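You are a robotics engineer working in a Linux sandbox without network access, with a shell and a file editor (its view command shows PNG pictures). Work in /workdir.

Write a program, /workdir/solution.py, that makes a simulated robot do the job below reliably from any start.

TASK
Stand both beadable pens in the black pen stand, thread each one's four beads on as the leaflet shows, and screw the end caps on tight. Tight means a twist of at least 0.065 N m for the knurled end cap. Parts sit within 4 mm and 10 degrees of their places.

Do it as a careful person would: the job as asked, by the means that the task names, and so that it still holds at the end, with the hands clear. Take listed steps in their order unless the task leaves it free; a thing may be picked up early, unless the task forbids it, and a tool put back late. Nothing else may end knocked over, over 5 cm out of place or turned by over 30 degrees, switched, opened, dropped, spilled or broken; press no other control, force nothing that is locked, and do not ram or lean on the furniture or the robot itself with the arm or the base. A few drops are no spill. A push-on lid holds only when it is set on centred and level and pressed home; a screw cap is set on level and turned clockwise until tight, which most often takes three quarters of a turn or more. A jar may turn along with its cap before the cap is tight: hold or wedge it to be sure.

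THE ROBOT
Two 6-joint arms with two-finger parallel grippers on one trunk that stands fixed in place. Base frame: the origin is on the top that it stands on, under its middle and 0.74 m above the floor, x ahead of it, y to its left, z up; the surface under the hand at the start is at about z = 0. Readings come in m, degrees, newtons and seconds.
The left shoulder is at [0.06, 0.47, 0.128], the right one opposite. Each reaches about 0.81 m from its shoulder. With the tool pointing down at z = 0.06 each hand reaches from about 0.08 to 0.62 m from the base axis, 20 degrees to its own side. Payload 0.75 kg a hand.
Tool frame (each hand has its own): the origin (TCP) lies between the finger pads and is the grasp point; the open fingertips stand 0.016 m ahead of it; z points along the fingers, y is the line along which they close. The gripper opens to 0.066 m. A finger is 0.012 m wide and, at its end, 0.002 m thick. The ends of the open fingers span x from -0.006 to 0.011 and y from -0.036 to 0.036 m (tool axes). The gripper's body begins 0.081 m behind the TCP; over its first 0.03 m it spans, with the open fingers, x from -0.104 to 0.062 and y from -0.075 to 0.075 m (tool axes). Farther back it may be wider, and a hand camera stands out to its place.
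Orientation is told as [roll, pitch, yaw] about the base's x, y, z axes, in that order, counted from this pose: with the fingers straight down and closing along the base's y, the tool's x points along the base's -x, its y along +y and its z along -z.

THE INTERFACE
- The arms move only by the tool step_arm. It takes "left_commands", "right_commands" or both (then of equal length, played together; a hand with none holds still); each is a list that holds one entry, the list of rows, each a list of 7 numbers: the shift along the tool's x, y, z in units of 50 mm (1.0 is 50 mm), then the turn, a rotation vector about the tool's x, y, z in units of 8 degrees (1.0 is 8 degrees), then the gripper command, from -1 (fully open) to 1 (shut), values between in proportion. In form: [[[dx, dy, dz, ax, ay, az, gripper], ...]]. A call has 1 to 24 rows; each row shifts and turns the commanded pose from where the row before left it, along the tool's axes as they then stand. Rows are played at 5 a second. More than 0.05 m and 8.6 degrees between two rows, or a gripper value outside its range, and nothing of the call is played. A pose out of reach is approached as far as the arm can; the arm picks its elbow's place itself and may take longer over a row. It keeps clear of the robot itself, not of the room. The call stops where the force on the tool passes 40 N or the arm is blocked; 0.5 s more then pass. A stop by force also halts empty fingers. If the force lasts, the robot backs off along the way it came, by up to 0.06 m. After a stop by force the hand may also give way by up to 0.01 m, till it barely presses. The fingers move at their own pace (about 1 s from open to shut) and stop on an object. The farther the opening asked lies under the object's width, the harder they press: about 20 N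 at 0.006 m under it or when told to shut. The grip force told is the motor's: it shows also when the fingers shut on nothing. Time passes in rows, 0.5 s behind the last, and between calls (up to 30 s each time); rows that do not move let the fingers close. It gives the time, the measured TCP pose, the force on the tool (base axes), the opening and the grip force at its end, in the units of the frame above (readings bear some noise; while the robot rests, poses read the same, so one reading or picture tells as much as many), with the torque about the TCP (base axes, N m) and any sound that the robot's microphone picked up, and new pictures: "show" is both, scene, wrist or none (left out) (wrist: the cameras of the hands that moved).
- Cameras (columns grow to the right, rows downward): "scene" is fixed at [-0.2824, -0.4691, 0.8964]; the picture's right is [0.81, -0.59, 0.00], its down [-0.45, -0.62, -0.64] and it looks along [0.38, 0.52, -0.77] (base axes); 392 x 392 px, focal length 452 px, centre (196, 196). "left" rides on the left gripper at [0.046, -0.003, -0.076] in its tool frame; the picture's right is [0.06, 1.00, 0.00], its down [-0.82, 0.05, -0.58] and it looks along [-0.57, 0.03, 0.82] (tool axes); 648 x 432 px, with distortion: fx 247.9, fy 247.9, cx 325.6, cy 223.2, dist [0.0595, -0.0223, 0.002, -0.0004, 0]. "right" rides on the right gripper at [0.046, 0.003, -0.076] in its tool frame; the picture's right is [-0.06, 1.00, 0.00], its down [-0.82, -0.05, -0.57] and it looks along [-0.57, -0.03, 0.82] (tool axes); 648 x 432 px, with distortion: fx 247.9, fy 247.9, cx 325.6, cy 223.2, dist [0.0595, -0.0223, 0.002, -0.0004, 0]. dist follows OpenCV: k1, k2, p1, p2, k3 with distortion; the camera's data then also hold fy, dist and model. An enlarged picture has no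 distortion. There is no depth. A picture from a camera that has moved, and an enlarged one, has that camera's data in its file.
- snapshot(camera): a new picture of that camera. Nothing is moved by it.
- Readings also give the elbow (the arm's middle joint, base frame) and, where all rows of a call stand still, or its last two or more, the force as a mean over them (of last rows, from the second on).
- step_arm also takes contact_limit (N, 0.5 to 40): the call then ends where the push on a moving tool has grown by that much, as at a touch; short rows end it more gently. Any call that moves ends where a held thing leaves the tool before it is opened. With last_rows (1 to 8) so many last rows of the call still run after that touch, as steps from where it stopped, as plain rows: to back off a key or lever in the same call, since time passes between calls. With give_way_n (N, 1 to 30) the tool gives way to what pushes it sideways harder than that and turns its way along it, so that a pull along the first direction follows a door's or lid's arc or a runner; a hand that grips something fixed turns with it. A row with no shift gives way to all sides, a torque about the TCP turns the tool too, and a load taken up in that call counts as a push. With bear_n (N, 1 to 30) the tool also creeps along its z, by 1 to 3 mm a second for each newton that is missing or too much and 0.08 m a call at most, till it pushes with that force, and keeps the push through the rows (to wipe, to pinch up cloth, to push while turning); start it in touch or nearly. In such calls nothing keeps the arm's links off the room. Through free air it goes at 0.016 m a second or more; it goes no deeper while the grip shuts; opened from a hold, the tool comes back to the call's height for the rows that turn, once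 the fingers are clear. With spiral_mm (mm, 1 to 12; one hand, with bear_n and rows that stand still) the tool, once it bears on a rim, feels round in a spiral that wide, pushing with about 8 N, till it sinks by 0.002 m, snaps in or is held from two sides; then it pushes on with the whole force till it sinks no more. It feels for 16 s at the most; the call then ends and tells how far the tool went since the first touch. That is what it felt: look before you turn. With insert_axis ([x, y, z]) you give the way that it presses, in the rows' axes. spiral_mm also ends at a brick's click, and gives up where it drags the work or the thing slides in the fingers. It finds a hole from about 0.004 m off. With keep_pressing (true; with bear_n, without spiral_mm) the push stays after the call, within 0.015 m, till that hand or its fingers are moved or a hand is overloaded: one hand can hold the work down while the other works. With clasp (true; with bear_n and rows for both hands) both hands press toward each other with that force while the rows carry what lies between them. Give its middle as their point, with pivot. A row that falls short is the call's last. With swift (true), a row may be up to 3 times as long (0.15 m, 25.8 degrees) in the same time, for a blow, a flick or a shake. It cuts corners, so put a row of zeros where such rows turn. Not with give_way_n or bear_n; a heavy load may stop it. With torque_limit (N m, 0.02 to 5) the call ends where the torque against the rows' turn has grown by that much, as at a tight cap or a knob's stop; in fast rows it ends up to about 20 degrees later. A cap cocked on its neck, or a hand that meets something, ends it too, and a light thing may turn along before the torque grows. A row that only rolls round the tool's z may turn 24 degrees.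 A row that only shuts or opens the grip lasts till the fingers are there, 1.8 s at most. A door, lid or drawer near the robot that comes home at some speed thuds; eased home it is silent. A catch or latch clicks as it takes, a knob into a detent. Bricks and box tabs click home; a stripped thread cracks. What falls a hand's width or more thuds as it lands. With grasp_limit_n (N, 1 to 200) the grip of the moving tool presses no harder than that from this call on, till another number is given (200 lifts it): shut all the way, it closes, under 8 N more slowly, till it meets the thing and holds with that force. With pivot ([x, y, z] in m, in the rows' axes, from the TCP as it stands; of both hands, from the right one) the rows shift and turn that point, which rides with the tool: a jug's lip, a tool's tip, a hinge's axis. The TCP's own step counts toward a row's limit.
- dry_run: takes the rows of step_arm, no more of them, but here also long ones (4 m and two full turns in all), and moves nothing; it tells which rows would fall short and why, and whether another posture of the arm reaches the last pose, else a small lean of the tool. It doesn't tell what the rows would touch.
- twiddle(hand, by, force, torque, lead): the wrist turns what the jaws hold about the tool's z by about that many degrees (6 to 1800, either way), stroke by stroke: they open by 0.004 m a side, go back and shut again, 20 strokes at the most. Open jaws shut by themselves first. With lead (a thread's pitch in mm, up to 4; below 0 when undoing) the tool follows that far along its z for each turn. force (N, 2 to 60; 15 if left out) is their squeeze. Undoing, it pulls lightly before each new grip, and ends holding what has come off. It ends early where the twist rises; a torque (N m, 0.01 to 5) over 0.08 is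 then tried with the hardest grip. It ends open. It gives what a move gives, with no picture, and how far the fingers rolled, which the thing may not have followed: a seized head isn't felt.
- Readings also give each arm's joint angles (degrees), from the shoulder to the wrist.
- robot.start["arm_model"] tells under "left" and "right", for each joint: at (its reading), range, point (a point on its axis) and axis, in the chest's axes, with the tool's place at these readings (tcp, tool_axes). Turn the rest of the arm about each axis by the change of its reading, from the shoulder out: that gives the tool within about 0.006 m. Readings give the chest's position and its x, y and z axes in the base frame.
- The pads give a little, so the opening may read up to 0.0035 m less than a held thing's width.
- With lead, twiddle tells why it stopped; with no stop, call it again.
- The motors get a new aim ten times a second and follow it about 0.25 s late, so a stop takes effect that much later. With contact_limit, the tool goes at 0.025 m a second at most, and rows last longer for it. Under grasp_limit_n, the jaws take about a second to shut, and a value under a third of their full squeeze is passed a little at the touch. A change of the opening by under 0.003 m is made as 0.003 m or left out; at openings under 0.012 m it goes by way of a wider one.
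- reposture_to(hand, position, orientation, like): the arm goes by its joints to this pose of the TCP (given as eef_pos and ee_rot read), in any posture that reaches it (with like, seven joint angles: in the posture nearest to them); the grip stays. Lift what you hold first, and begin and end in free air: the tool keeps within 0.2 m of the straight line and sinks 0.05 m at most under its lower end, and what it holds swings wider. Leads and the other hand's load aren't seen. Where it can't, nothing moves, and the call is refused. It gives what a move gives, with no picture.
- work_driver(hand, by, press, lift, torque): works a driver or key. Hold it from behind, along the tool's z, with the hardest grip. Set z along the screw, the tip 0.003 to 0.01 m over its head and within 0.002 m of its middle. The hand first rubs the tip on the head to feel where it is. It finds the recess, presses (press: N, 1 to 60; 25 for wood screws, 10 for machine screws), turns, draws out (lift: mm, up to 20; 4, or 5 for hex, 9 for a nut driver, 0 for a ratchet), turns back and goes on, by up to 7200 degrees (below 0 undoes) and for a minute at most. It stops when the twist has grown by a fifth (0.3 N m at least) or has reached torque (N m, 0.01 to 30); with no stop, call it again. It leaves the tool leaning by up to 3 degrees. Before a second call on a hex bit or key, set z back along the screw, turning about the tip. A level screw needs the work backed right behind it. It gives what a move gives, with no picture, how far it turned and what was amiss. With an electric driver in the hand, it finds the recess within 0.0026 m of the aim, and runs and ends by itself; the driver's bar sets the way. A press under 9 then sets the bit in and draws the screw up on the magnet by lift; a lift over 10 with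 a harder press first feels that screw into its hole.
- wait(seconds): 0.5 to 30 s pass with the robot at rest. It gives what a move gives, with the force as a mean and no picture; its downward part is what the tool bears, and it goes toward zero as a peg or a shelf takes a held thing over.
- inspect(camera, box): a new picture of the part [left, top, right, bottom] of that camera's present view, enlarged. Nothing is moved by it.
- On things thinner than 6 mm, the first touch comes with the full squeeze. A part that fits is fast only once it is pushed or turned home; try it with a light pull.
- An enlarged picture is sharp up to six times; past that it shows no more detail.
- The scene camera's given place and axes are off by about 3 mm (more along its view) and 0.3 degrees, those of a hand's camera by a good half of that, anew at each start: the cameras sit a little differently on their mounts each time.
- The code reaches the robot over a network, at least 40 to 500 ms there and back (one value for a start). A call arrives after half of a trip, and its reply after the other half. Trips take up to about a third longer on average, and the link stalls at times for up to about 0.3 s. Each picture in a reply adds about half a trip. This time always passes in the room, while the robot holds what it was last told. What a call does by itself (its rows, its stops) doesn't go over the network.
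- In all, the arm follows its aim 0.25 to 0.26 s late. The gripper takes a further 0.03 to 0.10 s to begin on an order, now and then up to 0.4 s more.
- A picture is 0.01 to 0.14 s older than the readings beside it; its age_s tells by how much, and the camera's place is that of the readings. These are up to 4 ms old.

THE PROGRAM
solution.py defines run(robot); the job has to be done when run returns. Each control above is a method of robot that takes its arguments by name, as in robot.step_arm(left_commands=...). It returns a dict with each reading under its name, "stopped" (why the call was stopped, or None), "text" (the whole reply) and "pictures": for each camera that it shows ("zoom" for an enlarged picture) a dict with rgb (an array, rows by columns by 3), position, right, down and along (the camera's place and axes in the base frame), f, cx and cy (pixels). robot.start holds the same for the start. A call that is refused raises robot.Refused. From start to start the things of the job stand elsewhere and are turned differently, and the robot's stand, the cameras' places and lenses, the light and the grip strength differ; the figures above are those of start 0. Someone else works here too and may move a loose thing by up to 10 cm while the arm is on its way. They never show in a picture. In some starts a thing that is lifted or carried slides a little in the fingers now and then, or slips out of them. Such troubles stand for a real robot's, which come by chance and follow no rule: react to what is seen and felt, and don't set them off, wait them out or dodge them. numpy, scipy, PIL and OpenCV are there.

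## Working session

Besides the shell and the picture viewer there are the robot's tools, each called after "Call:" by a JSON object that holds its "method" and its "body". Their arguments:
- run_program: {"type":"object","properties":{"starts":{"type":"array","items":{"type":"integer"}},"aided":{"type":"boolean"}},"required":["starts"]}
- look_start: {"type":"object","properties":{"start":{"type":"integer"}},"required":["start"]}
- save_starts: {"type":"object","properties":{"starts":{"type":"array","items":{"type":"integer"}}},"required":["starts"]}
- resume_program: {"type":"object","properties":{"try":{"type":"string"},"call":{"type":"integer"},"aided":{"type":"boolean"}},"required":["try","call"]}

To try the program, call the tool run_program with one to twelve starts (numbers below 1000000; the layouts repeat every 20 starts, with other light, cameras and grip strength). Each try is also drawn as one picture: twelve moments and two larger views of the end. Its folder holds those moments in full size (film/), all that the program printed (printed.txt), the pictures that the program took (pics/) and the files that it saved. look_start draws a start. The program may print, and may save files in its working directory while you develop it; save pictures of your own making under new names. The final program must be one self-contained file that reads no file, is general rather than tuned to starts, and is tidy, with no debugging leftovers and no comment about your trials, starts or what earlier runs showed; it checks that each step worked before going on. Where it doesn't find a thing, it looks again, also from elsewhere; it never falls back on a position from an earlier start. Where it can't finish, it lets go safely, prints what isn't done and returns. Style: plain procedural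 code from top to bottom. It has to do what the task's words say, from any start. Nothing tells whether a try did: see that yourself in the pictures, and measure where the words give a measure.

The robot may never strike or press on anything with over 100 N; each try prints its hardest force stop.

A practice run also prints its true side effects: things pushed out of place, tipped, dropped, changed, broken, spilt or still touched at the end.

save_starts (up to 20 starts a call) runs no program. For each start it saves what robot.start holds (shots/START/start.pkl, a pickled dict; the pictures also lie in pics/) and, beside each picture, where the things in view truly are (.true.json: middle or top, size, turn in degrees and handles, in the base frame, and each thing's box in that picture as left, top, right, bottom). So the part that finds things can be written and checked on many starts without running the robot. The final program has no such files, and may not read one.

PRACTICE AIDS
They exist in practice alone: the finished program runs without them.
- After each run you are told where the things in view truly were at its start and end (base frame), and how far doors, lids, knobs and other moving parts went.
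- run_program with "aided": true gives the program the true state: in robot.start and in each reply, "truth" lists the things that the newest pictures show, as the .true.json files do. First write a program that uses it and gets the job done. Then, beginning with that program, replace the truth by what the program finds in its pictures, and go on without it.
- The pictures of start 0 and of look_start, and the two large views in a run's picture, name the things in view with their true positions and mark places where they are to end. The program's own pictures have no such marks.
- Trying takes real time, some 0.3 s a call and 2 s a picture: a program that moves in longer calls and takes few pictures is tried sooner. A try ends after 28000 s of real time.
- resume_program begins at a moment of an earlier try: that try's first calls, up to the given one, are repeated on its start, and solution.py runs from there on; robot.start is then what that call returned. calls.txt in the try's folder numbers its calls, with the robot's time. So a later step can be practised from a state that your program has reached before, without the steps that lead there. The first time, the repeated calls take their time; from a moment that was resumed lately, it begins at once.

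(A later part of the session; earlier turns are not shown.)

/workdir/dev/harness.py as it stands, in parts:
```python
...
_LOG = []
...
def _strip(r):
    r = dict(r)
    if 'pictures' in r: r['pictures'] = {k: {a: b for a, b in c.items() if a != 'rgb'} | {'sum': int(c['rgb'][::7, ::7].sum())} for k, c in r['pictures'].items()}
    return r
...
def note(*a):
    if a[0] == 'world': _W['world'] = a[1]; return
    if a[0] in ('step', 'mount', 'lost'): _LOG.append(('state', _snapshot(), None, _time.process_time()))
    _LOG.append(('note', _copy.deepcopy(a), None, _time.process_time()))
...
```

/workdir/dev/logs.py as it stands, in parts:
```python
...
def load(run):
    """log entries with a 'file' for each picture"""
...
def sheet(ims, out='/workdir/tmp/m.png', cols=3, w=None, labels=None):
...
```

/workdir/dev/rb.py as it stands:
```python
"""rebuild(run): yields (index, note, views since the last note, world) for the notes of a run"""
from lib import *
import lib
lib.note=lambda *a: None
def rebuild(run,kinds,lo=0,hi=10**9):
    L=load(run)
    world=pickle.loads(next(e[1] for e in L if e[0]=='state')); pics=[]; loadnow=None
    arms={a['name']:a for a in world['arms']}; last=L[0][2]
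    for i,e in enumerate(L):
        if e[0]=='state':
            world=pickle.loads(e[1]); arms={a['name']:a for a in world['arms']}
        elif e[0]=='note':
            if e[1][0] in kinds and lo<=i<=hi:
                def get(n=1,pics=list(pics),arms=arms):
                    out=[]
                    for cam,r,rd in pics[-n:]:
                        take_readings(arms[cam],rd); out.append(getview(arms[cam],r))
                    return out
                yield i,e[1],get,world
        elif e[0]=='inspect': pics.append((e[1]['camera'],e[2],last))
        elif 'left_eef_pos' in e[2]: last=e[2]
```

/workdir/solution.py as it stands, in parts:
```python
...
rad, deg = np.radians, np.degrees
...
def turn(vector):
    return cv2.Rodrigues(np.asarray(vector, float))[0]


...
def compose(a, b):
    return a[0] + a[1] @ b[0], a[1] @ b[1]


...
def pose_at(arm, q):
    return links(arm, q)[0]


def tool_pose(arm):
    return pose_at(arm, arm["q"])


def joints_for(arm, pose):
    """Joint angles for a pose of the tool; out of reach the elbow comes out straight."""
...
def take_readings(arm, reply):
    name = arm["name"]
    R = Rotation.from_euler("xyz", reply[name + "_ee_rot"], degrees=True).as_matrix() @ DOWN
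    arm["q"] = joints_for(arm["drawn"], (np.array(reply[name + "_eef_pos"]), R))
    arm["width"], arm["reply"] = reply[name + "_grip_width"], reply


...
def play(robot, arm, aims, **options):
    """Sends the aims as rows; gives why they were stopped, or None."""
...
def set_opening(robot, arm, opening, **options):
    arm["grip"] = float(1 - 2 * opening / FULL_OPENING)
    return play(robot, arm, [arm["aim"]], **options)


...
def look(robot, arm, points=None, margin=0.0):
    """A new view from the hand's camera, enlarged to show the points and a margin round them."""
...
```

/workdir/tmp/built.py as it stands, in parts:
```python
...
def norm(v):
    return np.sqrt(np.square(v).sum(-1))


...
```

```bash
cd /workdir/runs/024_start4; cut -c1-230 printed.txt | sed 's/(0.142, -11[34].0, 0), //; s/stopped in row/STOP/' | head -70
```

```text
start t854 [0. 0. 0.] roll 8 aim 8 M [-0.05, 0.01, 0.01] F [1.5, 3.1, 4.0] w 13.2 g 12.8 None [(0.142, -117.0, 0), (0.144, -90.0, 0), -84.0, -85.0]
turn t856 [-0.31 -0.4   0.01] roll 43 aim 44 M [-0.11, 0.08, 0.04] F [1.6, 2.1, 2.0] w 13.2 g 13.2 None [(0.142, -117.0, 0), (0.144, -126.0, 0), -84.0, -88.0]
turn t857 [-0.1  -0.5   0.02] roll 79 aim 80 M [-0.04, 0.08, 0.03] F [1.4, 2.2, 1.8] w 13.2 g 12.7 None [(0.142, -117.0, 0), (0.144, -162.0, 1), -84.0, -88.0]
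turn t858 [-0.21 -0.9  -0.17] roll 115 aim 116 M [-0.02, -0.05, 0.03] F [0.3, 0.3, -0.1] w 13.2 g 12.8 None [(0.142, -117.0, 0), (0.144, 163.0, 1), -84.0, -87.0]
turn t859 [-0.02 -0.7  -0.17] roll 151 aim 152 M [-0.07, 0.01, 0.04] F [1.3, 2.4, 1.9] w 13.2 g 13.1 None [(0.142, -117.0, 0), (0.144, 126.0, 1), -84.0, -87.0]
opened t860 [ 0.08 -0.5  -0.2 ] roll 151 aim 152 M [-0.06, 0.01, 0.03] F [1.0, 0.2, 1.1] w 22.2 g 0.0 None [(0.142, -117.0, 0), (0.144, 127.0, 0), -84.0, -86.0]
back t869 [0.79 1.4  3.59] roll -140 aim -140 M [-0.04, 0.04, -0.05] F [0.6, 1.8, 0.6] w 22.2 g 0.1 None [(0.142, -117.0, 0), (0.144, 127.0, 0), -84.0, -86.0]
trimmed t870 [0.19 0.6  1.16] roll -140 aim -140 M [-0.05, -0.03, -0.03] F [0.2, 1.6, 0.4] w 22.2 g 0.1 None [(0.142, -117.0, 0), (0.144, 127.0, 0), -84.0, -86.0]
shut t872 [-0.51 -0.61  1.1 ] roll -140 aim -140 M [0.06, -0.02, 0.04] F [-0.3, -1.3, -0.5] w 13.2 g 12.5 None [(0.142, -117.0, 0), (0.144, 127.0, 1), -84.0, -86.0]
turn t873 [-0.4  -1.01  1.13] roll -104 aim -104 M [0.04, -0.01, 0.07] F [-0.4, -2.6, -0.2] w 13.2 g 13.1 None [(0.142, -117.0, 0), (0.144, 92.0, 1), -84.0, -88.0]
turn t874 [-0.3  -1.31  1.26] roll -68 aim -68 M [-0.05, 0.06, 0.04] F [-0.6, -0.3, -0.2] w 13.2 g 12.4 None [(0.142, -117.0, 0), (0.144, 57.0, 1), -84.0, -88.0]
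turn t876 [-0.4  -0.81  1.13] roll -32 aim -32 M [-0.05, 0.03, 0.02] F [1.3, 1.7, 0.4] w 12.9 g 15.0 None [(0.142, -117.0, 0), (0.144, 21.0, 1), -84.0, -88.0]
turn t877 [-0.3  -0.91  1.03] roll 4 aim 4 M [-0.03, 0.01, 0.04] F [0.7, 0.9, 0.5] w 12.9 g 15.3 None [(0.142, -117.0, 0), (0.144, -14.0, 1), -84.0, -88.0]
turn t879 [-0.4  -0.81  1.02] roll 40 aim 40 M [-0.03, 0.0, 0.03] F [0.0, 1.1, -0.1] w 12.9 g 15.0 None [(0.142, -117.0, 0), (0.143, -50.0, 1), -84.0, -88.0]
turn t880 [-0.5  -0.71  0.93] roll 76 aim 76 M [-0.07, -0.01, 0.05] F [1.2, 0.9, -0.4] w 12.9 g 15.6 None [(0.142, -117.0, 0), (0.143, -86.0, 1), -84.0, -88.0]
turn t881 [-0.6  -0.61  0.81] roll 112 aim 112 M [-0.07, 0.07, 0.07] F [0.5, 2.3, 1.6] w 12.9 g 15.1 None [(0.142, -117.0, 0), (0.143, -121.0, 1), -84.0, -88.0]
turn t883 [-0.51 -0.91  0.73] roll 148 aim 148 M [0.0, -0.02, 0.05] F [0.3, -0.6, -0.3] w 12.9 g 14.9 None [(0.142, -117.0, 0), (0.143, -157.0, 1), -84.0, -88.0]
opened t884 [-0.51 -0.91  0.83] roll 148 aim 148 M [0.02, -0.02, 0.04] F [-0.2, -1.7, -0.7] w 21.9 g 0.0 None [(0.142, -117.0, 0), (0.143, -157.0, 0), -84.0, -88.0]
back t893 [-0.2  -1.2   0.77] roll -139 aim -140 M [-0.04, 0.0, -0.05] F [-0.3, 0.3, -0.4] w 21.9 g 0.0 None [(0.142, -117.0, 0), (0.143, -157.0, 0), -84.0, -88.0]
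trimmed t896 [-0.31  0.5   0.94] roll -139 aim -140 M [-0.02, 0.01, -0.03] F [1.3, 1.5, 0.3] w 21.9 g 0.0 None [(0.142, -117.0, 0), (0.143, -157.0, 0), -84.0, -88.0]
shut t897 [-0.52 -0.   -1.92] roll -139 aim -140 M [0.07, -0.03, -0.01] F [0.8, 1.0, 0.1] w 13.5 g 13.0 None [(0.142, -117.0, 0), (0.143, -156.0, 1), -84.0, -87.0]
turn t898 [-0.91 -1.2  -1.96] roll -104 aim -104 M [0.12, -0.06, -0.01] F [-0.8, -2.3, 0.0] w 13.5 g 13.5 None [(0.142, -117.0, 0), (0.143, 169.0, 1), -84.0, -88.0]
turn t900 [-0.71 -0.9  -1.88] roll -68 aim -68 M [-0.09, 0.0, 0.1] F [0.1, 0.0, -0.6] w 13.5 g 12.8 None [(0.142, -117.0, 0), (0.143, 133.0, 1), -84.0, -87.0]
turn t901 [-0.62 -1.3  -1.87] roll -32 aim -32 M [0.06, -0.02, 0.07] F [-0.6, -2.1, -0.3] w 13.5 g 13.1 None [(0.142, -117.0, 0), (0.143, 97.0, 1), -84.0, -87.0]
turn t902 [-0.81 -1.2  -1.76] roll 4 aim 4 M [-0.03, -0.03, 0.03] F [0.7, 0.3, 0.0] w 13.5 g 13.1 None [(0.142, -117.0, 0), (0.143, 61.0, 1), -84.0, -87.0]
turn t904 [-1.01 -1.51 -1.76] roll 40 aim 40 M [0.11, -0.01, 0.06] F [-1.1, -2.1, 0.9] w 13.5 g 13.3 None [(0.142, -117.0, 0), (0.143, 25.0, 1), -84.0, -88.0]
turn t905 [-1.21 -1.21 -1.56] roll 76 aim 76 M [0.04, -0.02, 0.06] F [-0.3, -0.4, -0.6] w 13.5 g 13.2 None [(0.142, -117.0, 0), (0.144, -11.0, 1), -84.0, -88.0]
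turn t906 [-1.11 -0.91 -0.08] roll 112 aim 112 M [0.09, -0.08, 0.03] F [-1.6, -2.0, -0.1] w 13.5 g 12.7 None [(0.142, -117.0, 0), (0.145, -47.0, 0), -84.0, -88.0]
turn t908 [-0.71 -0.2  -0.72] roll 148 aim 148 M [-0.01, -0.05, 0.02] F [0.1, -0.5, -1.0] w 13.5 g 13.5 None [(0.142, -117.0, 0), (0.144, -83.0, 0), -84.0, -88.0]
opened t909 [-0.82 -0.4  -0.61] roll 148 aim 148 M [0.01, -0.03, 0.04] F [-1.1, -1.2, -1.4] w 22.5 g 0.0 None [(0.142, -117.0, 0), (0.143, -81.0, 0), -84.0, -86.0]
back t918 [1.09 1.3  2.81] roll -140 aim -140 M [0.0, -0.01, -0.03] F [-0.8, -3.6, -0.9] w 22.5 g 0.1 None [(0.142, -117.0, 0), (0.143, -81.0, 0), -84.0, -86.0]
trimmed t919 [-0.51 -0.    0.2 ] roll -140 aim -140 M [0.05, -0.03, 0.0] F [0.7, 1.6, 0.4] w 22.5 g 0.0 None [(0.142, -117.0, 0), (0.143, -81.0, 0), -84.0, -86.0]
shut t920 [-0.61 -0.8  -1.74] roll -140 aim -140 M [0.06, -0.01, 0.01] F [0.2, 2.2, 0.5] w 12.9 g 12.7 None [(0.142, -117.0, 0), (0.143, -81.0, 0), -84.0, -87.0]
turn t922 [-0.81 -2.   -1.61] roll -104 aim -104 M [0.06, -0.03, 0.02] F [0.5, -0.1, 0.2] w 12.9 g 12.6 None [(0.142, -117.0, 0), (0.143, -117.0, 0), -84.0, -89.0]
turn t923 [-0.61 -1.8  -1.71] roll -68 aim -68 M [0.08, -0.05, 0.02] F [-0.1, -0.5, -0.4] w 12.9 g 12.6 None [(0.142, -117.0, 0), (0.143, -153.0, 0), -84.0, -88.0]
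turn t924 [-0.61 -1.5  -1.75] roll -33 aim -32 M [-0.01, -0.01, 0.03] F [0.6, 0.9, 0.7] w 12.9 g 13.0 None [(0.142, -117.0, 0), (0.142, 172.0, 1), -84.0, -88.0]
turn t926 [-1.11 -2.21 -1.8 ] roll 4 aim 4 M [0.05, -0.03, 0.03] F [-0.1, 0.9, 0.5] w 12.9 g 13.1 None [(0.142, -117.0, 0), (0.142, 135.0, 0), -84.0, -89.0]
turn t927 [-1.61 -2.31 -1.79] roll 39 aim 40 M [0.08, -0.02, 0.03] F [-0.8, -1.1, 0.0] w 12.9 g 13.6 None [(0.142, -117.0, 0), (0.142, 100.0, 0), -84.0, -89.0]
turn t928 [-1.3  -1.71 -1.81] roll 76 aim 76 M [0.09, -0.04, 0.04] F [0.3, 0.6, 0.1] w 12.9 g 13.2 None [(0.142, -117.0, 0), (0.142, 64.0, 0), -84.0, -89.0]
turn t930 [-1.2  -1.91 -1.8 ] roll 112 aim 112 M [0.08, -0.05, 0.02] F [-0.3, -0.7, 0.7] w 12.9 g 12.8 None [(0.142, -117.0, 0), (0.142, 28.0, 0), -84.0, -89.0]
turn t931 [-1.3  -1.4  -2.22] roll 148 aim 148 M [0.1, 0.04, 0.08] F [0.0, 1.2, 0.9] w 12.9 g 13.0 None [(0.142, -117.0, 0), (0.142, -8.0, 0), -84.0, -89.0]
opened t932 [-1.69 -2.51 -1.95] roll 148 aim 148 M [0.03, 0.0, 0.03] F [-0.7, -1.2, -1.4] w 21.9 g 0.0 None [(0.142, -117.0, 0), (0.142, -7.0, 0), -84.0, -88.0]
back t941 [1.39 1.9  5.04] roll -140 aim -141 M [0.01, -0.02, 0.02] F [-1.0, -2.0, -1.1] w 21.9 g 0.0 None [(0.142, -117.0, 0), (0.142, -7.0, 0), -84.0, -88.0]
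trimmed t942 [-0.12  0.3   0.24] roll -140 aim -140 M [0.01, -0.04, -0.03] F [0.2, 0.8, 0.0] w 21.9 g 0.1 None [(0.142, -117.0, 0), (0.142, -7.0, 0), -84.0, -88.0]
shut t944 [-0.02  0.4   0.21] roll -140 aim -140 M [-0.1, 0.0, -0.06] F [1.8, 2.7, 3.7] w 12.9 g 14.0 None [(0.142, -117.0, 0), (0.142, -6.0, 1), -84.0, -87.0]
turn t945 [-0.31 -1.1   0.11] roll -104 aim -104 M [0.08, 0.04, 0.05] F [-0.7, -1.4, -0.3] w 12.9 g 13.8 None [(0.142, -117.0, 0), (0.142, -42.0, 1), -84.0, -88.0]
turn t946 [-0.31 -1.3   0.11] roll -69 aim -68 M [-0.09, -0.03, 0.05] F [-0.4, 0.0, 0.2] w 12.9 g 14.1 None [(0.142, -117.0, 0), (0.142, -76.0, 1), -84.0, -88.0]
turn t948 [-0.31 -1.1   0.1 ] roll -33 aim -32 M [0.02, -0.07, 0.09] F [1.3, 0.1, 0.0] w 12.9 g 13.9 None [(0.142, -117.0, 0), (0.142, -97.0, 1), -84.0, -89.0]
turn t949 [-1.   -2.11  0.15] roll 3 aim 4 M [0.0, -0.03, 0.13] F [-1.1, -2.3, 0.6] w 13.2 g 14.1 None [(0.142, -117.0, 0), (0.142, -122.0, 1), -84.0, -90.0]
turn t952 [-2.29 -1.51  0.33] roll 40 aim 40 M [-0.04, -0.01, 0.06] F [-1.5, -1.2, 1.7] w 0.0 g 23.9 STOP 3 (right hand): the held thing left the tool; the commanded pose is now the measured one [(0.142, -113.0, 1), (0.1
 STOP 3 (right hand): the held thing left the tool; the commanded pose is now the measured one
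opened t953 [-3.86 -0.52  0.09] roll 40 aim 40 M [-0.02, 0.02, -0.04] F [0.3, 1.6, 0.6] w 21.9 g 0.0 None [(0.142, -117.0, 0), -84.0, -84.0]
back t958 [0.81 3.41 4.35] roll -140 aim -141 M [0.0, 0.0, -0.04] F [-2.3, -2.6, -0.6] w 21.9 g 0.1 None [(0.142, -117.0, 0), -84.0, -84.0]
trimmed t959 [-0.27 -0.6   1.07] roll -140 aim -140 M [0.01, -0.02, -0.02] F [0.7, 3.0, -0.4] w 21.9 g 0.0 None [(0.142, -117.0, 0), -84.0, -84.0]
shut t960 [-1.05 -2.11  1.49] roll -140 aim -140 M [0.04, 0.01, 0.0] F [0.7, 1.4, 0.1] w 13.2 g 12.9 None [(0.142, -117.0, 0), -84.0, -84.0]
turn t962 [-1.54 -2.11  1.69] roll -105 aim -104 M [-0.02, 0.03, 0.03] F [1.5, 1.7, -0.4] w 13.2 g 11.9 None [(0.142, -123.0, 0), -84.0, -90.0]
turn t963 [-1.84 -1.61  1.86] roll -69 aim -68 M [0.06, -0.03, 0.06] F [0.7, 1.2, 0.0] w 13.2 g 14.2 None [(0.142, -125.0, 0), -84.0, -90.0]
turn t965 [-1.24 -2.31  1.89] roll -33 aim -32 M [-0.08, 0.03, 0.1] F [0.7, 2.1, -1.0] w 13.2 g 14.5 None [(0.142, -126.0, 0), -84.0, -90.0]
turn t966 [-1.54 -2.51  2.  ] roll 3 aim 4 M [-0.05, 0.05, 0.14] F [0.6, 1.4, -0.6] w 13.2 g 13.4 None [(0.142, -127.0, 0), -84.0, -91.0]
turn t968 [-3.99 -2.02  2.52] roll 40 aim 40 M [-0.06, 0.05, 0.04] F [0.1, 0.8, 1.0] w 0.0 g 24.4 STOP 3 (right hand): the held thing left the tool; the commanded pose is now the measured one [(0.142,
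 STOP 3 (right hand): the held thing left the tool; the commanded pose is now the measured one
opened t969 [-4.2  -1.62  2.38] roll 40 aim 40 M [-0.06, 0.02, -0.02] F [1.2, 1.7, 0.3] w 21.9 g 0.0 None [(0.142, -121.0, 0), -84.0, -84.0]
back t974 [-0.55  1.49  8.72] roll -140 aim -140 M [-0.02, 0.04, -0.04] F [-1.0, -1.2, -0.2] w 21.9 g 0.1 None [(0.142, -121.0, 0), -84.0, -84.0]
trimmed t981 [-0.25 -1.3   1.78] roll -140 aim -140 M [-0.04, 0.0, 0.0] F [-0.4, 2.0, 0.4] w 21.9 g 0.1 None [(0.142, -121.0, 0), -84.0, -84.0]
shut t982 [-0.65 -1.    3.07] roll -140 aim -140 M [0.09, 0.0, 0.04] F [-0.2, -0.6, -0.2] w 13.2 g 13.3 None [(0.143, -121.0, 1), -84.0, -84.0]
turn t984 [ 1.32 -0.99  3.41] roll -105 aim -104 M [-0.01, -0.01, 0.02] F [1.2, 0.4, 1.0] w 12.9 g 12.6 None [(0.143, -125.0, 1), -84.0, -87.0]
turn t985 [ 2.6  -1.29  3.69] roll -69 aim -69 M [-0.01, 0.02, 0.01] F [2.0, 2.6, 0.0] w 0.0 g 4.6 STOP 3 (right hand): the held thing left the tool; the commanded pose is now the measured one [(0.142
 STOP 3 (right hand): the held thing left the tool; the commanded pose is now the measured one
True
```

```bash
cd /workdir/dev; cat > resume.py <<'EOF'
"""resume.py RUN INDEX EXP: builds a solution.py that goes on after log entry INDEX (from the last snapshot, arms brought up to date) with EXP's resumed(robot, world, last_note)"""
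from lib import *
import sys, base64, zlib, glob, re
run_,index,exp=sys.argv[1],int(sys.argv[2]),sys.argv[3]
L=load(run_)
k=max(i for i,e in enumerate(L) if e[0]=='state' and i<=index)
world=pickle.loads(L[k][1])
for e in L[k:index+1]:
    if e[2] and 'left_eef_pos' in e[2]:
        for arm in world['arms']:
            rows=e[1].get(arm['name']+'_commands')
            if rows:
                take_readings(arm,e[2]); pose=pose_at(arm['drawn'],arm['aim'])
                for r in rows[0]: pose=compose(pose,(np.array(r[:3])*0.05,turn(rad(8*np.array(r[3:6])))))
                arm['aim']=arm['q'] if e[2]['stopped'] else joints_for(arm['drawn'],pose); arm['grip']=r[6]
total=sum(1 for l in open('/workdir/runs/'+run_+'/calls.txt') if re.match(r'\d+ ',l))
calls=total-sum(1 for e in L[index+1:] if e[2])
start=dict(L[0][2]); start.pop('truth',None)
blob=base64.b64encode(zlib.compress(pickle.dumps((pickle.dumps(world),start,L[k+1][1])))).decode()
src=''.join(open(f).read() for f in sorted(glob.glob('src/*.py')))
src+='\n\n'+open(exp).read()+'''

def run(robot):
    import base64, zlib, pickle
    state, start, last = pickle.loads(zlib.decompress(base64.b64decode("%s")))
    for c in start["pictures"].values(): c["rgb"] = np.zeros((432, 648, 3), np.uint8)
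    robot.start = start
    _LOG[0] = ("start", {}, _strip(start), 0.0)
    world = pickle.loads(state)
    note("world", world)
    note("step", "resumed")
    resumed(robot, world, last)
'''%blob+open('harness.py').read()
open('../solution.py','w').write(src)
print('resume try',run_,'call',calls,L[k+1][1][:3],[e[2]['clock'] for e in L[:index+1] if e[2] and 'clock' in e[2]][-1])
EOF
cat > exp_tw2.py <<'EOF'
def _cap(r):
    T = r.get('truth') or []
    caps = [t for t in T if 'cap' in t['name'] and t['centre'][1] > -0.04]
    pen = [t['yaw'] for t in T if 'pink bead' in t['name']]
    return 'cap', [(t['yaw'], t['tilt']) for t in caps], 'pen', pen, 'rel', caps and pen and caps[0]['yaw'] - pen[0], 'stand', [t['yaw'] for t in T if 'stand' in t['name']]

def _say(tag, arm, base):
    r = arm['reply']; n = arm['name']; p, R = tool_pose(arm)
    print(tag, 't%.0f' % r['clock'], np.round((p - base) * 1000, 1), 'roll %.0f lag %.1f' % (deg(arm['q'][5]), deg(arm['aim'][5] - arm['q'][5])), 'M', r[n + '_moment'][2], 'w %.1f' % (arm['width'] * 1000), 'g', r[n + '_gripper_force'], (r['stopped'] or '')[:70], *_cap(r), r.get('sound', ''))

def resumed(robot, world, last):
    arm = world['arms'][1]
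    base = tool_pose(arm)[0]
    look(robot, arm)
    set_opening(robot, arm, 0.0, grasp_limit_n=200)
    _say('shut', arm, base)
    for k in range(30):
        stopped = play(robot, arm, [arm['aim'] + np.eye(6)[5] * rad(3) * j for j in (range(1, 7) if k < 3 else (1, 2))])
        _say('turn', arm, base)
        if stopped: break
    set_opening(robot, arm, 0.03)
    _say('open', arm, base)
EOF
python3 - <<'EOF'
from logs import *
L=load('024_start4')
print([(i,e[2]['clock']) for i,e in enumerate(L) if e[2] and 940<e[2].get('clock',0)<945])
EOF
head -3 ../runs/024_start4/calls.txt;  tail -3 ../runs/024_start4/calls.txt
```

```text
[(84, 941.1), (86, 942.2), (88, 943.8)]
1 0.9 s reposture_to
2 2.6 s step_arm
3 3.5 s reposture_to
616 986.6 s step_arm
617 987.9 s step_arm
618 988.1 s inspect
```

```bash
cd /workdir/dev; python3 resume.py 024_start4 86 exp_tw2.py; grep " 942.2 " ../runs/024_start4/calls.txt
```

```text
resume try 024_start4 call 588 ('step', 'resumed') 942.2
588 942.2 s step_arm
```

Call:
{"method": "resume_program", "body": {"try": "024_start4", "call": 588, "aided": true}}

```text
start 4: the program ran to its end; ended at 981 s after 33 calls; force stops 0; side effects: none; picture: runs/025_start4/film.png
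truly, at the start (base frame, m): black pen stand middle [0.265, -0.04, 0.024], turned -84.0 degrees; pink beadable pen middle [0.308, 0.135, 0.078], turned -90.0 degrees; purple round bead middle [0.276, -0.216, 0.014], turned 7.0 degrees; gold spacer bead middle [0.344, 0.221, 0.004], turned -157.0 degrees; white faceted bead middle [0.299, -0.305, 0.013], turned -113.0 degrees; red round bead middle [0.292, 0.066, 0.014], turned -163.0 degrees; teal beadable pen middle [0.308, -0.245, 0.078], turned -90.0 degrees; blue round bead middle [0.244, 0.093, 0.014], turned 112.0 degrees; yellow faceted bead middle [0.163, 0.16, 0.013], turned 61.0 degrees; silver spacer bead middle [0.311, -0.198, 0.01], turned -104.0 degrees; green round bead middle [0.255, -0.286, 0.014], turned -68.0 degrees; knurled end cap middle [0.342, 0.043, 0.007], turned -139.0 degrees; knurled end cap middle [0.144, -0.221, 0.007], turned -82.0 degrees; beaded pens leaflet middle [0.505, -0.024, 0.133], turned -83.0 degrees; bead board middle [0.25, 0.135, 0.025], turned -90.0 degrees; bead board middle [0.25, -0.245, 0.025], turned -90.0 degrees
truly, at the end (base frame, m): black pen stand middle [0.264, -0.04, 0.024], turned -86.0 degrees; pink beadable pen middle [0.262, 0.0, 0.076], turned -86.0 degrees; purple round bead middle [0.262, -0.001, 0.089], turned 150.0 degrees; gold spacer bead middle [0.262, -0.001, 0.101], turned 75.0 degrees; white faceted bead middle [0.262, -0.001, 0.112], turned 24.0 degrees; red round bead middle [0.261, -0.001, 0.127], turned 66.0 degrees; teal beadable pen middle [0.268, -0.08, 0.076], turned -178.0 degrees; blue round bead middle [0.267, -0.08, 0.089], turned 76.0 degrees; yellow faceted bead middle [0.267, -0.08, 0.104], turned -167.0 degrees;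 silver spacer bead middle [0.267, -0.08, 0.115], turned -151.0 degrees; green round bead middle [0.267, -0.08, 0.127], turned -72.0 degrees; knurled end cap middle [0.268, -0.08, 0.142], turned -118.0 degrees; knurled end cap middle [0.262, 0.0, 0.142], turned -156.0 degrees; bead board middle [0.248, 0.139, 0.025], turned -90.0 degrees; beaded pens leaflet middle [0.505, -0.024, 0.133], turned -83.0 degrees; bead board middle [0.249, -0.246, 0.025], turned -90.0 degrees
 -0.1] roll -39 lag 0.9 M 0.1 w 12.6 g 31.0  cap [(-107.0, 1)] pen [-89.0] rel -18.0 stand [-84.0] 
turn t960 [-0.1 -2.5 -0.1] roll -33 lag 0.6 M 0.12 w 12.6 g 30.8  cap [(-113.0, 1)] pen [-90.0] rel -23.0 stand [-84.0] 
turn t961 [-0.2 -2.1 -0. ] roll -27 lag 0.7 M 0.13 w 12.6 g 30.7  cap [(-117.0, 1)] pen [-91.0] rel -26.0 stand [-84.0] 
turn t962 [ 0.  -2.2 -0.1] roll -21 lag 0.5 M 0.1 w 12.6 g 31.0  cap [(-118.0, 1)] pen [-90.0] rel -28.0 stand [-84.0] 
turn t963 [ 0.  -1.9 -0.1] roll -14 lag 0.4 M 0.09 w 12.6 g 30.8  cap [(-119.0, 1)] pen [-91.0] rel -28.0 stand [-84.0] 
turn t964 [-0.5 -2.  -0.1] roll -9 lag 0.5 M 0.15 w 12.6 g 30.6  cap [(-123.0, 0)] pen [-91.0] rel -32.0 stand [-84.0] 
turn t965 [-0.3 -1.7 -0. ] roll -3 lag 0.6 M 0.13 w 12.6 g 31.1  cap [(-128.0, 1)] pen [-91.0] rel -37.0 stand [-84.0] 
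turn t966 [-0.6 -2.3 -0.1] roll 3 lag 0.8 M 0.16 w 12.6 g 30.8  cap [(-133.0, 0)] pen [-92.0] rel -41.0 stand [-84.0] 
turn t968 [-0.9 -2.6  0.2] roll 9 lag 0.6 M 0.18 w 12.6 g 30.9  cap [(-138.0, 0)] pen [-92.0] rel -46.0 stand [-84.0] 
turn t969 [-0.8 -1.8 -0.1] roll 15 lag 0.9 M 0.2 w 12.6 g 31.1  cap [(-143.0, 1)] pen [-92.0] rel -51.0 stand [-84.0] 
turn t970 [-1.1 -2.1 -0.2] roll 21 lag 0.4 M 0.21 w 12.6 g 31.7  cap [(-149.0, 0)] pen [-93.0] rel -56.0 stand [-84.0] 
turn t971 [-1.5 -2.3 -0.2] roll 27 lag 0.8 M 0.22 w 12.6 g 31.2  cap [(-153.0, 0)] pen [-93.0] rel -60.0 stand [-84.0] 
turn t972 [-1.6 -2.1 -0.2] roll 33 lag 0.8 M 0.24 w 12.6 g 31.0  cap [(-157.0, 0)] pen [-93.0] rel -64.0 stand [-84.0] 
turn t973 [-1.9 -2.6 -0.2] roll 39 lag 0.6 M 0.26 w 12.6 g 30.9  cap [(-160.0, 0)] pen [-93.0] rel -67.0 stand [-84.0] 
turn t974 [-1.9 -1.4 -0.1] roll 45 lag 0.9 M 0.22 w 12.9 g 30.9  cap [(-162.0, 1)] pen [-94.0] rel -68.0 stand [-86.0] 
turn t976 [-2.  -1.1 -0.1] roll 51 lag 0.4 M 0.09 w 12.6 g 30.7  cap [(-159.0, 1)] pen [-90.0] rel -69.0 stand [-86.0] 
turn t977 [-2.3 -0.9 -0.1] roll 57 lag 0.5 M 0.11 w 12.6 g 31.2  cap [(-160.0, 1)] pen [-90.0] rel -70.0 stand [-86.0] 
turn t978 [-2.9 -1.1 -0. ] roll 63 lag 0.5 M 0.17 w 12.6 g 31.5  cap [(-162.0, 1)] pen [-92.0] rel -70.0 stand [-86.0] 
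turn t979 [-3.2 -0.8  0.1] roll 69 lag 0.7 M 0.09 w 12.3 g 31.1  cap [(-160.0, 1)] pen [-90.0] rel -70.0 stand [-86.0] 
turn t980 [-3.1 -0.7  0.1] roll 75 lag 0.5 M -0.01 w 11.4 g 30.6  cap [(-156.0, 2)] pen [-85.0] rel -71.0 stand [-86.0] 
open t981 [-2.2  0.7 -0.3] roll 76 lag 0.4 M 0.04 w 30.3 g 0.0  cap [(-156.0, 0)] pen [-86.0] rel -70.0 stand [-86.0]
```

```bash
cd /workdir/runs/025_start4; head -16 printed.txt; grep -i -c "crack" printed.txt; python3 - <<'EOF'
import sys; sys.path.insert(0,'/workdir/dev')
from logs import *
L=load('025_start4')
ks=set()
for e in L:
    if e[2]: ks|=set(e[2])
print(ks)
EOF
```

```text
shut t944 [ 0.1 -0.1  0.1] roll -140 lag -0.0 M -0.06 w 12.6 g 30.7  cap [(-6.0, 1)] pen [-87.0] rel 81.0 stand [-84.0] 
turn t946 [ 0.6 -0.8  0.3] roll -122 lag 0.3 M 0.07 w 12.6 g 31.4  cap [(-24.0, 1)] pen [-88.0] rel 64.0 stand [-84.0] 
turn t948 [ 1.  -1.1  0.2] roll -105 lag 0.4 M 0.05 w 12.6 g 31.2  cap [(-42.0, 1)] pen [-88.0] rel 46.0 stand [-84.0] 
turn t950 [ 0.8 -1.3  0.2] roll -87 lag 0.5 M 0.06 w 12.6 g 30.9  cap [(-60.0, 1)] pen [-88.0] rel 28.0 stand [-84.0] 
turn t951 [ 0.6 -1.5 -0.2] roll -80 lag 0.3 M 0.06 w 12.6 g 30.9  cap [(-66.0, 1)] pen [-88.0] rel 22.0 stand [-84.0] 
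turn t952 [ 0.6 -1.8 -0.2] roll -74 lag 0.3 M 0.07 w 12.6 g 30.9  cap [(-72.0, 1)] pen [-88.0] rel 16.0 stand [-84.0] 
turn t953 [ 0.5 -1.8 -0.2] roll -69 lag 0.5 M 0.08 w 12.6 g 31.0  cap [(-77.0, 1)] pen [-89.0] rel 12.0 stand [-84.0] 
turn t954 [ 0.5 -1.9 -0.2] roll -63 lag 0.6 M 0.1 w 12.6 g 30.8  cap [(-83.0, 1)] pen [-89.0] rel 6.0 stand [-84.0] 
turn t955 [ 0.4 -2.  -0.2] roll -57 lag 0.8 M 0.06 w 12.6 g 30.5  cap [(-89.0, 1)] pen [-89.0] rel 0.0 stand [-84.0] 
turn t956 [ 0.3 -2.1 -0.1] roll -51 lag 0.7 M 0.11 w 12.6 g 31.2  cap [(-95.0, 1)] pen [-89.0] rel -6.0 stand [-84.0] 
turn t958 [ 0.2 -2.2 -0.1] roll -45 lag 0.7 M 0.11 w 12.6 g 30.6  cap [(-101.0, 1)] pen [-89.0] rel -12.0 stand [-84.0] 
turn t959 [ 0.1 -2.4 -0.1] roll -39 lag 0.9 M 0.1 w 12.6 g 31.0  cap [(-107.0, 1)] pen [-89.0] rel -18.0 stand [-84.0] 
turn t960 [-0.1 -2.5 -0.1] roll -33 lag 0.6 M 0.12 w 12.6 g 30.8  cap [(-113.0, 1)] pen [-90.0] rel -23.0 stand [-84.0] 
turn t961 [-0.2 -2.1 -0. ] roll -27 lag 0.7 M 0.13 w 12.6 g 30.7  cap [(-117.0, 1)] pen [-91.0] rel -26.0 stand [-84.0] 
turn t962 [ 0.  -2.2 -0.1] roll -21 lag 0.5 M 0.1 w 12.6 g 31.0  cap [(-118.0, 1)] pen [-90.0] rel -28.0 stand [-84.0] 
turn t963 [ 0.  -1.9 -0.1] roll -14 lag 0.4 M 0.09 w 12.6 g 30.8  cap [(-119.0, 1)] pen [-91.0] rel -28.0 stand [-84.0] 
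0
{'left_eef_pos', 'clock', 'pictures', 'truth', 'left_elbow', 'right_moment', 'right_eef_pos', 'right_ee_rot', 'right_mean force', 'right_force', "right joints allow a turn about the tool's z of", 'left_grip_width', 'chest axes', 'right_grip_width', 'left_ee_rot', 'left_moment', 'text', 'arm_model', 'left_joint angles', 'chest position', 'right_joint angles', 'left_force', 'right_elbow', 'left_mean force', '1.01 times; it has an f, cx and cy of its own', 'stopped', 'left_gripper_force', 'right_gripper_force'}
```

```bash
cd /workdir/dev; python3 - <<'EOF'
from logs import *
L=load('023_start1')
for i in (1084,1086,1089):
    e=L[i]
    if e[2]: print(i,e[0],[(t['name'][:6],t['centre'],t['yaw'],t['tilt']) for t in e[2].get('truth',[]) if abs(t['centre'][1]-0.023)<0.01])
EOF
python3 show.py 023_start6 -,spot,trim,lower | awk '/step gold/{f=1} f' | cut -c1-150 | head -70;  python3 show.py 023_start6 0 400 spot,metal | head -50
```

```text
1086 twiddle [('pink b', [0.245, 0.022, 0.076], 4.0, 0), ('purple', [0.245, 0.022, 0.089], -34.0, 180), ('gold s', [0.245, 0.022, 0.101], -80.0, 0), ('red ro', [0.245, 0.022, 0.127], -58.0, 0), ('knurle', [0.245, 0.022, 0.143], -127.0, 0)]
1089 reposture_to [('pink b', [0.245, 0.022, 0.076], 4.0, 0), ('purple', [0.245, 0.022, 0.089], -34.0, 180), ('gold s', [0.245, 0.022, 0.101], -80.0, 0), ('red ro', [0.245, 0.022, 0.127], -58.0, 0), ('knurle', [0.245, 0.022, 0.143], -127.0, 0)]
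440 c235 t340 step gold pink
446 c240 t346 examine gold (237.6 224.9 10.1) {'faceted': -24, 'spacer': 61, 'cap': 24}
447 c240 t346 metal [0.42 0.38 0.2 ]
448 c240 t346 examined silver (237.1 224.7 10.4) t0/az-90 hole 0.17
453 c244 t356 examine silver (218.6 -108.5 7.7) {'faceted': -33, 'spacer': -12, 'cap': -17}
458 c248 t364 examine silver (218.6 -108.5 7.7) {'faceted': -48, 'spacer': -23, 'cap': -27}
463 c252 t368 examine white (134.4 -149.0 13.5) {'faceted': 31, 'spacer': -6, 'cap': -10}
464 c252 t368 examined white (134.2 -149.6 13.3) t0/az-90 hole 0.20
467 c254 t370 examine cap (107.8 -210.9 8.0) {'faceted': -24, 'spacer': 14, 'cap': 19}
470 c256 t373 examine cap (108.9 -212.2 5.4) {'faceted': -40, 'spacer': -10, 'cap': 7}
471 c256 t373 examined cap (105.8 -210.1 9.1) t0/az-90 hole 1.04
480 c262 t379 metal [0.4  0.35 0.25]
483 c263 t379 metal [0.4  0.35 0.25]
486 c264 t379 metal [0.39 0.35 0.26]
491 c266 t379 metal [0.39 0.35 0.27]
494 c267 t379 metal [0.41 0.35 0.24]
497 c268 t379 metal [0.41 0.35 0.24]
503 c271 t388 examine cap (231.9 98.2 7.2) {'faceted': -38, 'spacer': -17, 'cap': 36}
504 c271 t388 examined cap (232.9 99.4 7.9) t92/az-87 hole 0.07
509 c275 t396 metal [0.43 0.34 0.23]
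512 c276 t396 metal [0.39 0.35 0.26]
514 c276 t396 metal [0.39 0.35 0.26]
516 c277 t396 metal [0.4  0.35 0.25]
519 c278 t396 metal [0.4  0.35 0.25]
522 c279 t396 metal [0.41 0.34 0.25]
525 c280 t396 metal [0.4  0.35 0.25]
528 c281 t396 metal [0.39 0.35 0.26]
533 c283 t396 metal [0.34 0.34 0.33]
536 c284 t396 metal [0.38 0.35 0.27]
540 c286 t405 examine silver (219.4 -107.6 7.8) {'faceted': -28, 'spacer': -3, 'cap': -19}
545 c290 t413 examine silver (219.4 -107.6 7.8) {'faceted': -40, 'spacer': -22, 'cap': -19}
555 c297 t423 metal [0.44 0.27 0.3 ]
560 c299 t423 metal [0.21 0.41 0.38]
563 c300 t423 metal [0.41 0.35 0.24]
570 c303 t423 metal [0.35 0.34 0.31]
576 c307 t438 metal [0.35 0.34 0.31]
579 c308 t438 metal [0.39 0.35 0.26]
584 c310 t438 metal [0.4  0.35 0.26]
587 c311 t438 metal [0.4  0.35 0.25]
590 c312 t438 metal [0.34 0.34 0.32]
593 c313 t438 metal [0.34 0.34 0.33]
596 c314 t438 metal [0.46 0.34 0.2 ]
601 c317 t450 examine cap (220.0 -101.4 7.1) {'faceted': -14, 'spacer': -20, 'cap': -9}
606 c321 t457 examine cap (220.0 -101.4 7.1) {'faceted': -19, 'spacer': 15, 'cap': -11}
607 c321 t457 metal [0.42 0.35 0.24]
608 c321 t457 examined silver (220.0 -101.8 8.0) t90/az-95 hole 0.64
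617 c328 t472 metal [0.46 0.34 0.19]
620 c329 t472 metal [0.34 0.33 0.33]
623 c330 t472 metal [0.41 0.35 0.25]
632 c336 t487 metal [0.42 0.35 0.24]
637 c338 t487 metal [0.4  0.35 0.25]
643 c342 t498 metal [0.46 0.35 0.19]
646 c343 t498 metal [0.31 0.33 0.36]
649 c344 t498 metal [0.4  0.35 0.25]
652 c345 t498 metal [0.4  0.35 0.26]
655 c346 t498 metal [0.39 0.34 0.27]
660 c348 t498 metal [0.34 0.33 0.33]
663 c349 t498 metal [0.45 0.34 0.2 ]
666 c350 t498 metal [0.41 0.35 0.24]
672 c354 t514 metal [0.4  0.35 0.25]
679 c357 t514 metal [0.4  0.35 0.25]
682 c358 t514 metal [0.39 0.35 0.26]
685 c359 t514 metal [0.39 0.35 0.26]
690 c361 t514 metal [0.34 0.34 0.32]
698 c366 t532 examine cap (217.1 96.3 7.1) {'faceted': -41, 'spacer': -10, 'cap': 10}
703 c370 t536 examine cap (221.6 94.5 4.3) {'faceted': -72, 'spacer': -47, 'cap': -43}
706 c372 t539 examine cap (221.6 94.5 4.3) {'faceted': -86, 'spacer': -53, 'cap': -53}
711 c376 t548 examine cap (286.2 -117.2 13.5) {'faceted': -52, 'spacer': -35, 'cap': -40}
716 c380 t556 examine cap (286.2 -117.2 13.5) {'faceted': -49, 'spacer': -15, 'cap': -9}
728 c388 t564 metal [0.38 0.35 0.27]
50 c48 t92 spot (134.7 -148.9) white 58
52 c49 t92 spot (121.7 -241.9) purple 62
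54 c50 t92 spot (106.7 -210.9) cap 20
56 c51 t92 spot (278.7 -141.9) green 36
58 c52 t92 metal [0.4  0.35 0.26]
59 c52 t92 spot (217.7 -105.9) silver -6
60 c52 t92 metal [0.4  0.35 0.26]
62 c53 t92 spot (280.7 -160.9) cap -24
64 c54 t92 spot (415.7 -370.9) None -99
66 c55 t92 metal [0.45 0.34 0.21]
67 c55 t92 spot (247.7 -178.9) silver -22
69 c56 t92 metal [0.41 0.35 0.25]
70 c56 t92 spot (280.7 -120.9) silver -25
72 c57 t92 metal [0.41 0.34 0.24]
73 c57 t92 spot (281.7 -258.9) silver -21
75 c58 t92 metal [0.4  0.35 0.25]
76 c58 t92 spot (123.7 -260.9) silver -9
78 c59 t92 spot (281.7 -217.9) cap -23
83 c63 t106 spot (204.9 204.9) red 47
85 c64 t106 spot (166.9 193.9) blue 52
87 c65 t106 spot (187.9 275.9) yellow 65
89 c66 t106 metal [0.48 0.38 0.14]
90 c66 t106 spot (237.9 224.9) gold 47
91 c66 t106 metal [0.48 0.38 0.14]
93 c67 t106 metal [0.44 0.34 0.22]
94 c67 t106 spot (243.9 176.9) silver -21
96 c68 t106 metal [0.35 0.34 0.31]
97 c68 t106 spot (243.9 198.9) silver -23
99 c69 t106 metal [0.41 0.35 0.25]
100 c69 t106 spot (277.9 257.9) silver -20
102 c70 t106 spot (227.9 102.9) cap -9
104 c71 t106 metal [0.4  0.34 0.26]
105 c71 t106 spot (278.9 159.9) silver -26
107 c72 t106 metal [0.4  0.35 0.25]
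108 c72 t106 spot (278.9 118.9) silver -20
110 c73 t106 metal [0.39 0.34 0.26]
111 c73 t106 spot (119.9 117.9) silver -12
113 c74 t106 spot (118.9 255.9) cap -12
cpu 150 pictures 367
```

```bash
cd /workdir/dev; cat > an_metal.py <<'EOF'
from rb import *
import sys
rows=[];ims=[];labs=[]
for s in (0,1,3,4,5,6,7,8,9,10,11,12):
    run='023_start%d'%s; L=load(run)
    for i,e in enumerate(L):
        if e[0]=='note' and e[1][0]=='metal':
            j=next(j for j in range(i+1,i+4) if L[j][0]=='note' and L[j][1][0]!='metal') if any(L[j][0]=='note' and L[j][1][0]!='metal' for j in range(i+1,i+4)) else None
            if j is None or L[i-1][0]=='note' and L[i-1][1][0] in('metal','spot','sight'): continue
            n=L[j][1]; k=n[0]
            p={'spot':lambda:n[1],'examined':lambda:n[2][0],'sight':lambda:n[3][0]}.get(k,lambda:None)()
            if p is None: continue
            r=next(L[m][2] for m in range(i,0,-1) if L[m][2] and L[m][2].get('truth'))
            T=[t for t in r['truth'] if 'spacer' in t['name'] and norm(np.array(t['centre'])-p)<0.016]
            if T: rows.append((T[0]['name'][:4],k,s,i,e[1][1],T[0]['tilt'],p[2]))
for name in ('gold','silv'):
    for k in ('spot','examined','sight'):
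        R=sorted([r for r in rows if r[0]==name and r[1]==k],key=lambda r:r[4][2],reverse=name=='gold')
        print(name,k,len(R),' '.join('%.3f(s%d z%.0f t%d)'%(r[4][2],r[2],r[6]*1000,r[5]) for r in R[:7]),'| median %.3f'%np.median([r[4][2] for r in R]))
EOF
python3 an_metal.py
```

```text
gold spot 17 0.251(s11 z11 t0) 0.216(s11 z11 t0) 0.187(s7 z11 t31) 0.146(s9 z11 t0) 0.143(s5 z11 t0) 0.142(s1 z11 t0) 0.141(s6 z11 t0) | median 0.137
gold examined 13 0.198(s6 z10 t0) 0.189(s7 z4 t0) 0.118(s8 z11 t0) 0.111(s7 z7 t31) 0.102(s12 z6 t36) 0.060(s3 z10 t0) 0.060(s4 z5 t0) | median 0.060
gold sight 42 0.209(s7 z101 t0) 0.209(s7 z100 t0) 0.196(s12 z100 t0) 0.188(s4 z101 t0) 0.165(s5 z101 t0) 0.161(s12 z101 t0) 0.145(s12 z175 t1) | median 0.107
silv spot 17 0.223(s9 z11 t50) 0.241(s9 z11 t49) 0.248(s9 z11 t49) 0.251(s7 z11 t0) 0.257(s6 z11 t90) 0.260(s6 z11 t90) 0.296(s1 z11 t0) | median 0.302
silv examined 12 0.238(s6 z8 t90) 0.256(s9 z8 t49) 0.274(s1 z6 t0) 0.301(s8 z11 t0) 0.301(s12 z10 t0) 0.306(s0 z10 t0) 0.309(s5 z11 t0) | median 0.307
silv sight 36 0.250(s12 z115 t0) 0.252(s7 z176 t1) 0.252(s8 z175 t0) 0.259(s3 z176 t1) 0.260(s8 z115 t0) 0.261(s1 z44 t1) 0.264(s7 z49 t0) | median 0.291
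```

```bash
cd /workdir/dev; python3 show.py 023_start10 -,spot,trim,lower,metal | awk '/step yellow/{f=1} f' | cut -c1-150 | head -50; echo; python3 show.py 023_start11 -,spot,trim,lower,metal | awk '/step blue/{f=1} f' | cut -c1-150 | head -40
```

```text
371 c207 t303 step yellow teal
375 c210 t311 examine yellow (190.4 102.8 13.5) {'faceted': 56, 'spacer': 2, 'cap': -8}
376 c210 t311 examined white (191.4 103.9 13.8) t0/az-90 hole 0.25
379 c212 t315 examine gold (294.7 45.3 4.1) {'faceted': -22, 'spacer': 62}
381 c212 t315 examined gold (294.2 45.5 3.9) t8/az-134 hole 0.31
387 c217 t325 examine white (125.7 -218.6 13.1) {'faceted': 53, 'spacer': -10, 'cap': -14}
388 c217 t325 examined white (126.4 -217.8 15.3) t0/az-90 hole 0.16
391 c219 t327 examine silver (137.1 -278.1 10.1) {'faceted': -25, 'spacer': 51, 'cap': 16}
393 c219 t327 examined silver (137.4 -276.4 11.6) t0/az-90 hole 0.28
396 c221 t332 examine cap (122.7 -337.5 7.2) {'faceted': -42, 'spacer': -19, 'cap': 21}
397 c221 t332 examined cap (120.2 -334.1 10.3) t92/az-91 hole 0.17
524 c279 t392 examine cap (287.9 125.8 7.5) {'faceted': -24, 'spacer': 10, 'cap': 35}
525 c279 t392 examined cap (284.8 124.1 5.9) t0/az-90 hole 1.00
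690 c360 t501 examine cap (281.5 62.4 13.0) {'faceted': -58, 'spacer': -33, 'cap': -41}
693 c362 t504 examine cap (281.5 62.4 13.0) {'faceted': -56, 'spacer': -36, 'cap': -47}
759 c399 t555 examine cap (283.4 209.2 13.1) {'faceted': -56, 'spacer': -15, 'cap': -18}
765 c404 t566 examine cap (283.4 209.2 13.1) {'faceted': -70, 'spacer': -39, 'cap': -52}
795 c421 t588 examine cap (113.0 208.3 13.2) {'faceted': -51, 'spacer': -30, 'cap': -39}
799 c424 t596 examine cap (113.0 208.3 13.2) {'faceted': -46, 'spacer': -26, 'cap': -40}
830 c440 t617 examine cap (206.8 572.1 7.1) {'faceted': -42, 'spacer': -26, 'cap': -24}
837 c446 t630 examine cap (206.8 572.1 7.1) {'faceted': -52, 'spacer': -24, 'cap': -33}
844 c452 t643 examine cap (206.9 580.4 7.0) {'faceted': -42, 'spacer': -30, 'cap': -33}
851 c458 t656 examine cap (206.9 580.4 7.0) {'faceted': -29, 'spacer': -31, 'cap': -25}
1007 c539 t745 examine cap (113.4 207.2 13.0) {'faceted': -55, 'spacer': -9, 'cap': -9}
1011 c542 t752 examine cap (113.4 207.2 13.0) {'faceted': -60, 'spacer': -37, 'cap': -37}
cpu 136 pictures 332

244 c143 t223 step blue teal
cpu 104 pictures 248
```

```bash
cd /workdir/dev; python3 show.py 023_start11 0 330 spot | awk '{print $5,$6,$7,$8}' | tr '\n' ';' | cut -c1-2500; echo; python3 - <<'EOF'
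from rb import *
ims=[];labs=[]
for i,n,get,w in rebuild('023_start10',('examined',),370,380):
    ims.append(get()[0]['rgb']); labs.append('s10 %d'%i)
for i,n,get,w in rebuild('023_start6',('examined',),440,450):
    ims.append(get()[0]['rgb']); labs.append('s6 %d'%i)
L=load('023_start11')
T=[t for e in L if e[2] for t in e[2].get('truth') or [] if 'blue' in t['name']]; print(T[0],T[-1])
print([ (t['name'],t['centre']) for t in L[0][2]['truth']])
for i,n,get,w in rebuild('023_start11',('spot',),0,2000):
    if norm(n[1][:2]-T[0]['centre'][:2])<0.02:
        print(i,n); v=get()[0]
        if len(ims)<6: ims.append(v['rgb']); labs.append('s11 %d'%i)
sheet(ims,w=420,labels=labs)
EOF
```

```text
(152.1 -205.8) green 63;(180.1 -244.8) white 82;(143.1 -296.8) cap 24;(198.1 -205.8) purple 50;(213.1 -89.8) white -31;(120.1 -311.8) silver -18;(278.1 -276.8) silver -27;(120.1 -172.8) silver -15;(278.1 -311.8) silver -22;(233.1 -111.8) silver -29;(245.1 -252.8) silver -23;(194.1 -111.8) cap -29;(101.9 122.2) purple 62;(232.9 97.2) yellow 94;(153.9 188.2) red 50;(196.9 176.2) cap 12;(289.9 107.2) gold 21;(243.9 124.2) silver -19;(243.9 146.2) silver -21;(118.9 66.2) cap -13;(276.9 66.2) silver -23;(277.9 204.2) silver -24;(277.9 163.2) silver -24;(119.9 205.2) cap -17;(115.0 59.0) cap -20;(271.0 -172.0) cap -22;(115.0 -172.0) cap -12;(222.0 -112.0) silver -25;(51.0 25.0) cap -20;(193.0 -156.0) silver -30;(284.0 -282.0) cap -24;(284.0 61.0) cap -8;(282.0 -171.0) silver -15;(241.0 -108.0) silver -26;(201.0 -110.0) silver -30;(211.0 -155.0) silver -27;(196.0 -154.0) silver -32;(226.0 -109.0) cap -21;(115.0 -171.0) cap -3;(203.0 40.0) silver -27;(116.0 60.0) cap -19;(256.0 137.0) silver -26;(245.0 126.0) cap -26;(267.0 148.0) silver -25;(279.0 68.0) silver -19;(121.0 68.0) silver -24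;(278.0 98.0) silver -27;(279.0 206.0) silver -20;(246.0 148.0) silver -22;(257.0 -245.0) gold -27;(121.0 -314.0) silver -15;(280.0 -176.0) silver -18;   ;

{'name': 'blue round bead', 'centre': [0.101, 0.12, 0.008], 'size': [0.018, 0.018, 0.016], 'yaw': 11.0, 'tilt': 0, 'foot_top_z': [0.0, 0.016]} {'name': 'blue round bead', 'centre': [0.101, 0.12, 0.008], 'size': [0.018, 0.018, 0.016], 'yaw': 11.0, 'tilt': 0, 'foot_top_z': [0.0, 0.016]}
[('black pen stand', [0.214, -0.047, 0.024]), ('pink beadable pen', [0.258, 0.135, 0.078]), ('purple round bead', [0.194, -0.209, 0.014]), ('gold spacer bead', [0.289, 0.108, 0.01]), ('white faceted bead', [0.178, -0.247, 0.013]), ('red round bead', [0.152, 0.186, 0.014]), ('teal beadable pen', [0.258, -0.245, 0.078]), ('blue round bead', [0.101, 0.12, 0.008]), ('yellow faceted bead', [0.231, 0.098, 0.013]), ('silver spacer bead', [0.297, -0.272, 0.004]), ('green round bead', [0.15, -0.208, 0.014]), ('knurled end cap', [0.193, 0.175, 0.013]), ('knurled end cap', [0.14, -0.297, 0.013]), ('bead board', [0.2, -0.245, 0.025]), ('folded teal t-shirt', [0.397, 0.828, 0.031]), ('folded purple t-shirt', [0.404, 0.829, 0.01])]
87 ('spot', array([0.1 , 0.12, 0.01]), 'purple', np.float64(62.19783477783203))
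```

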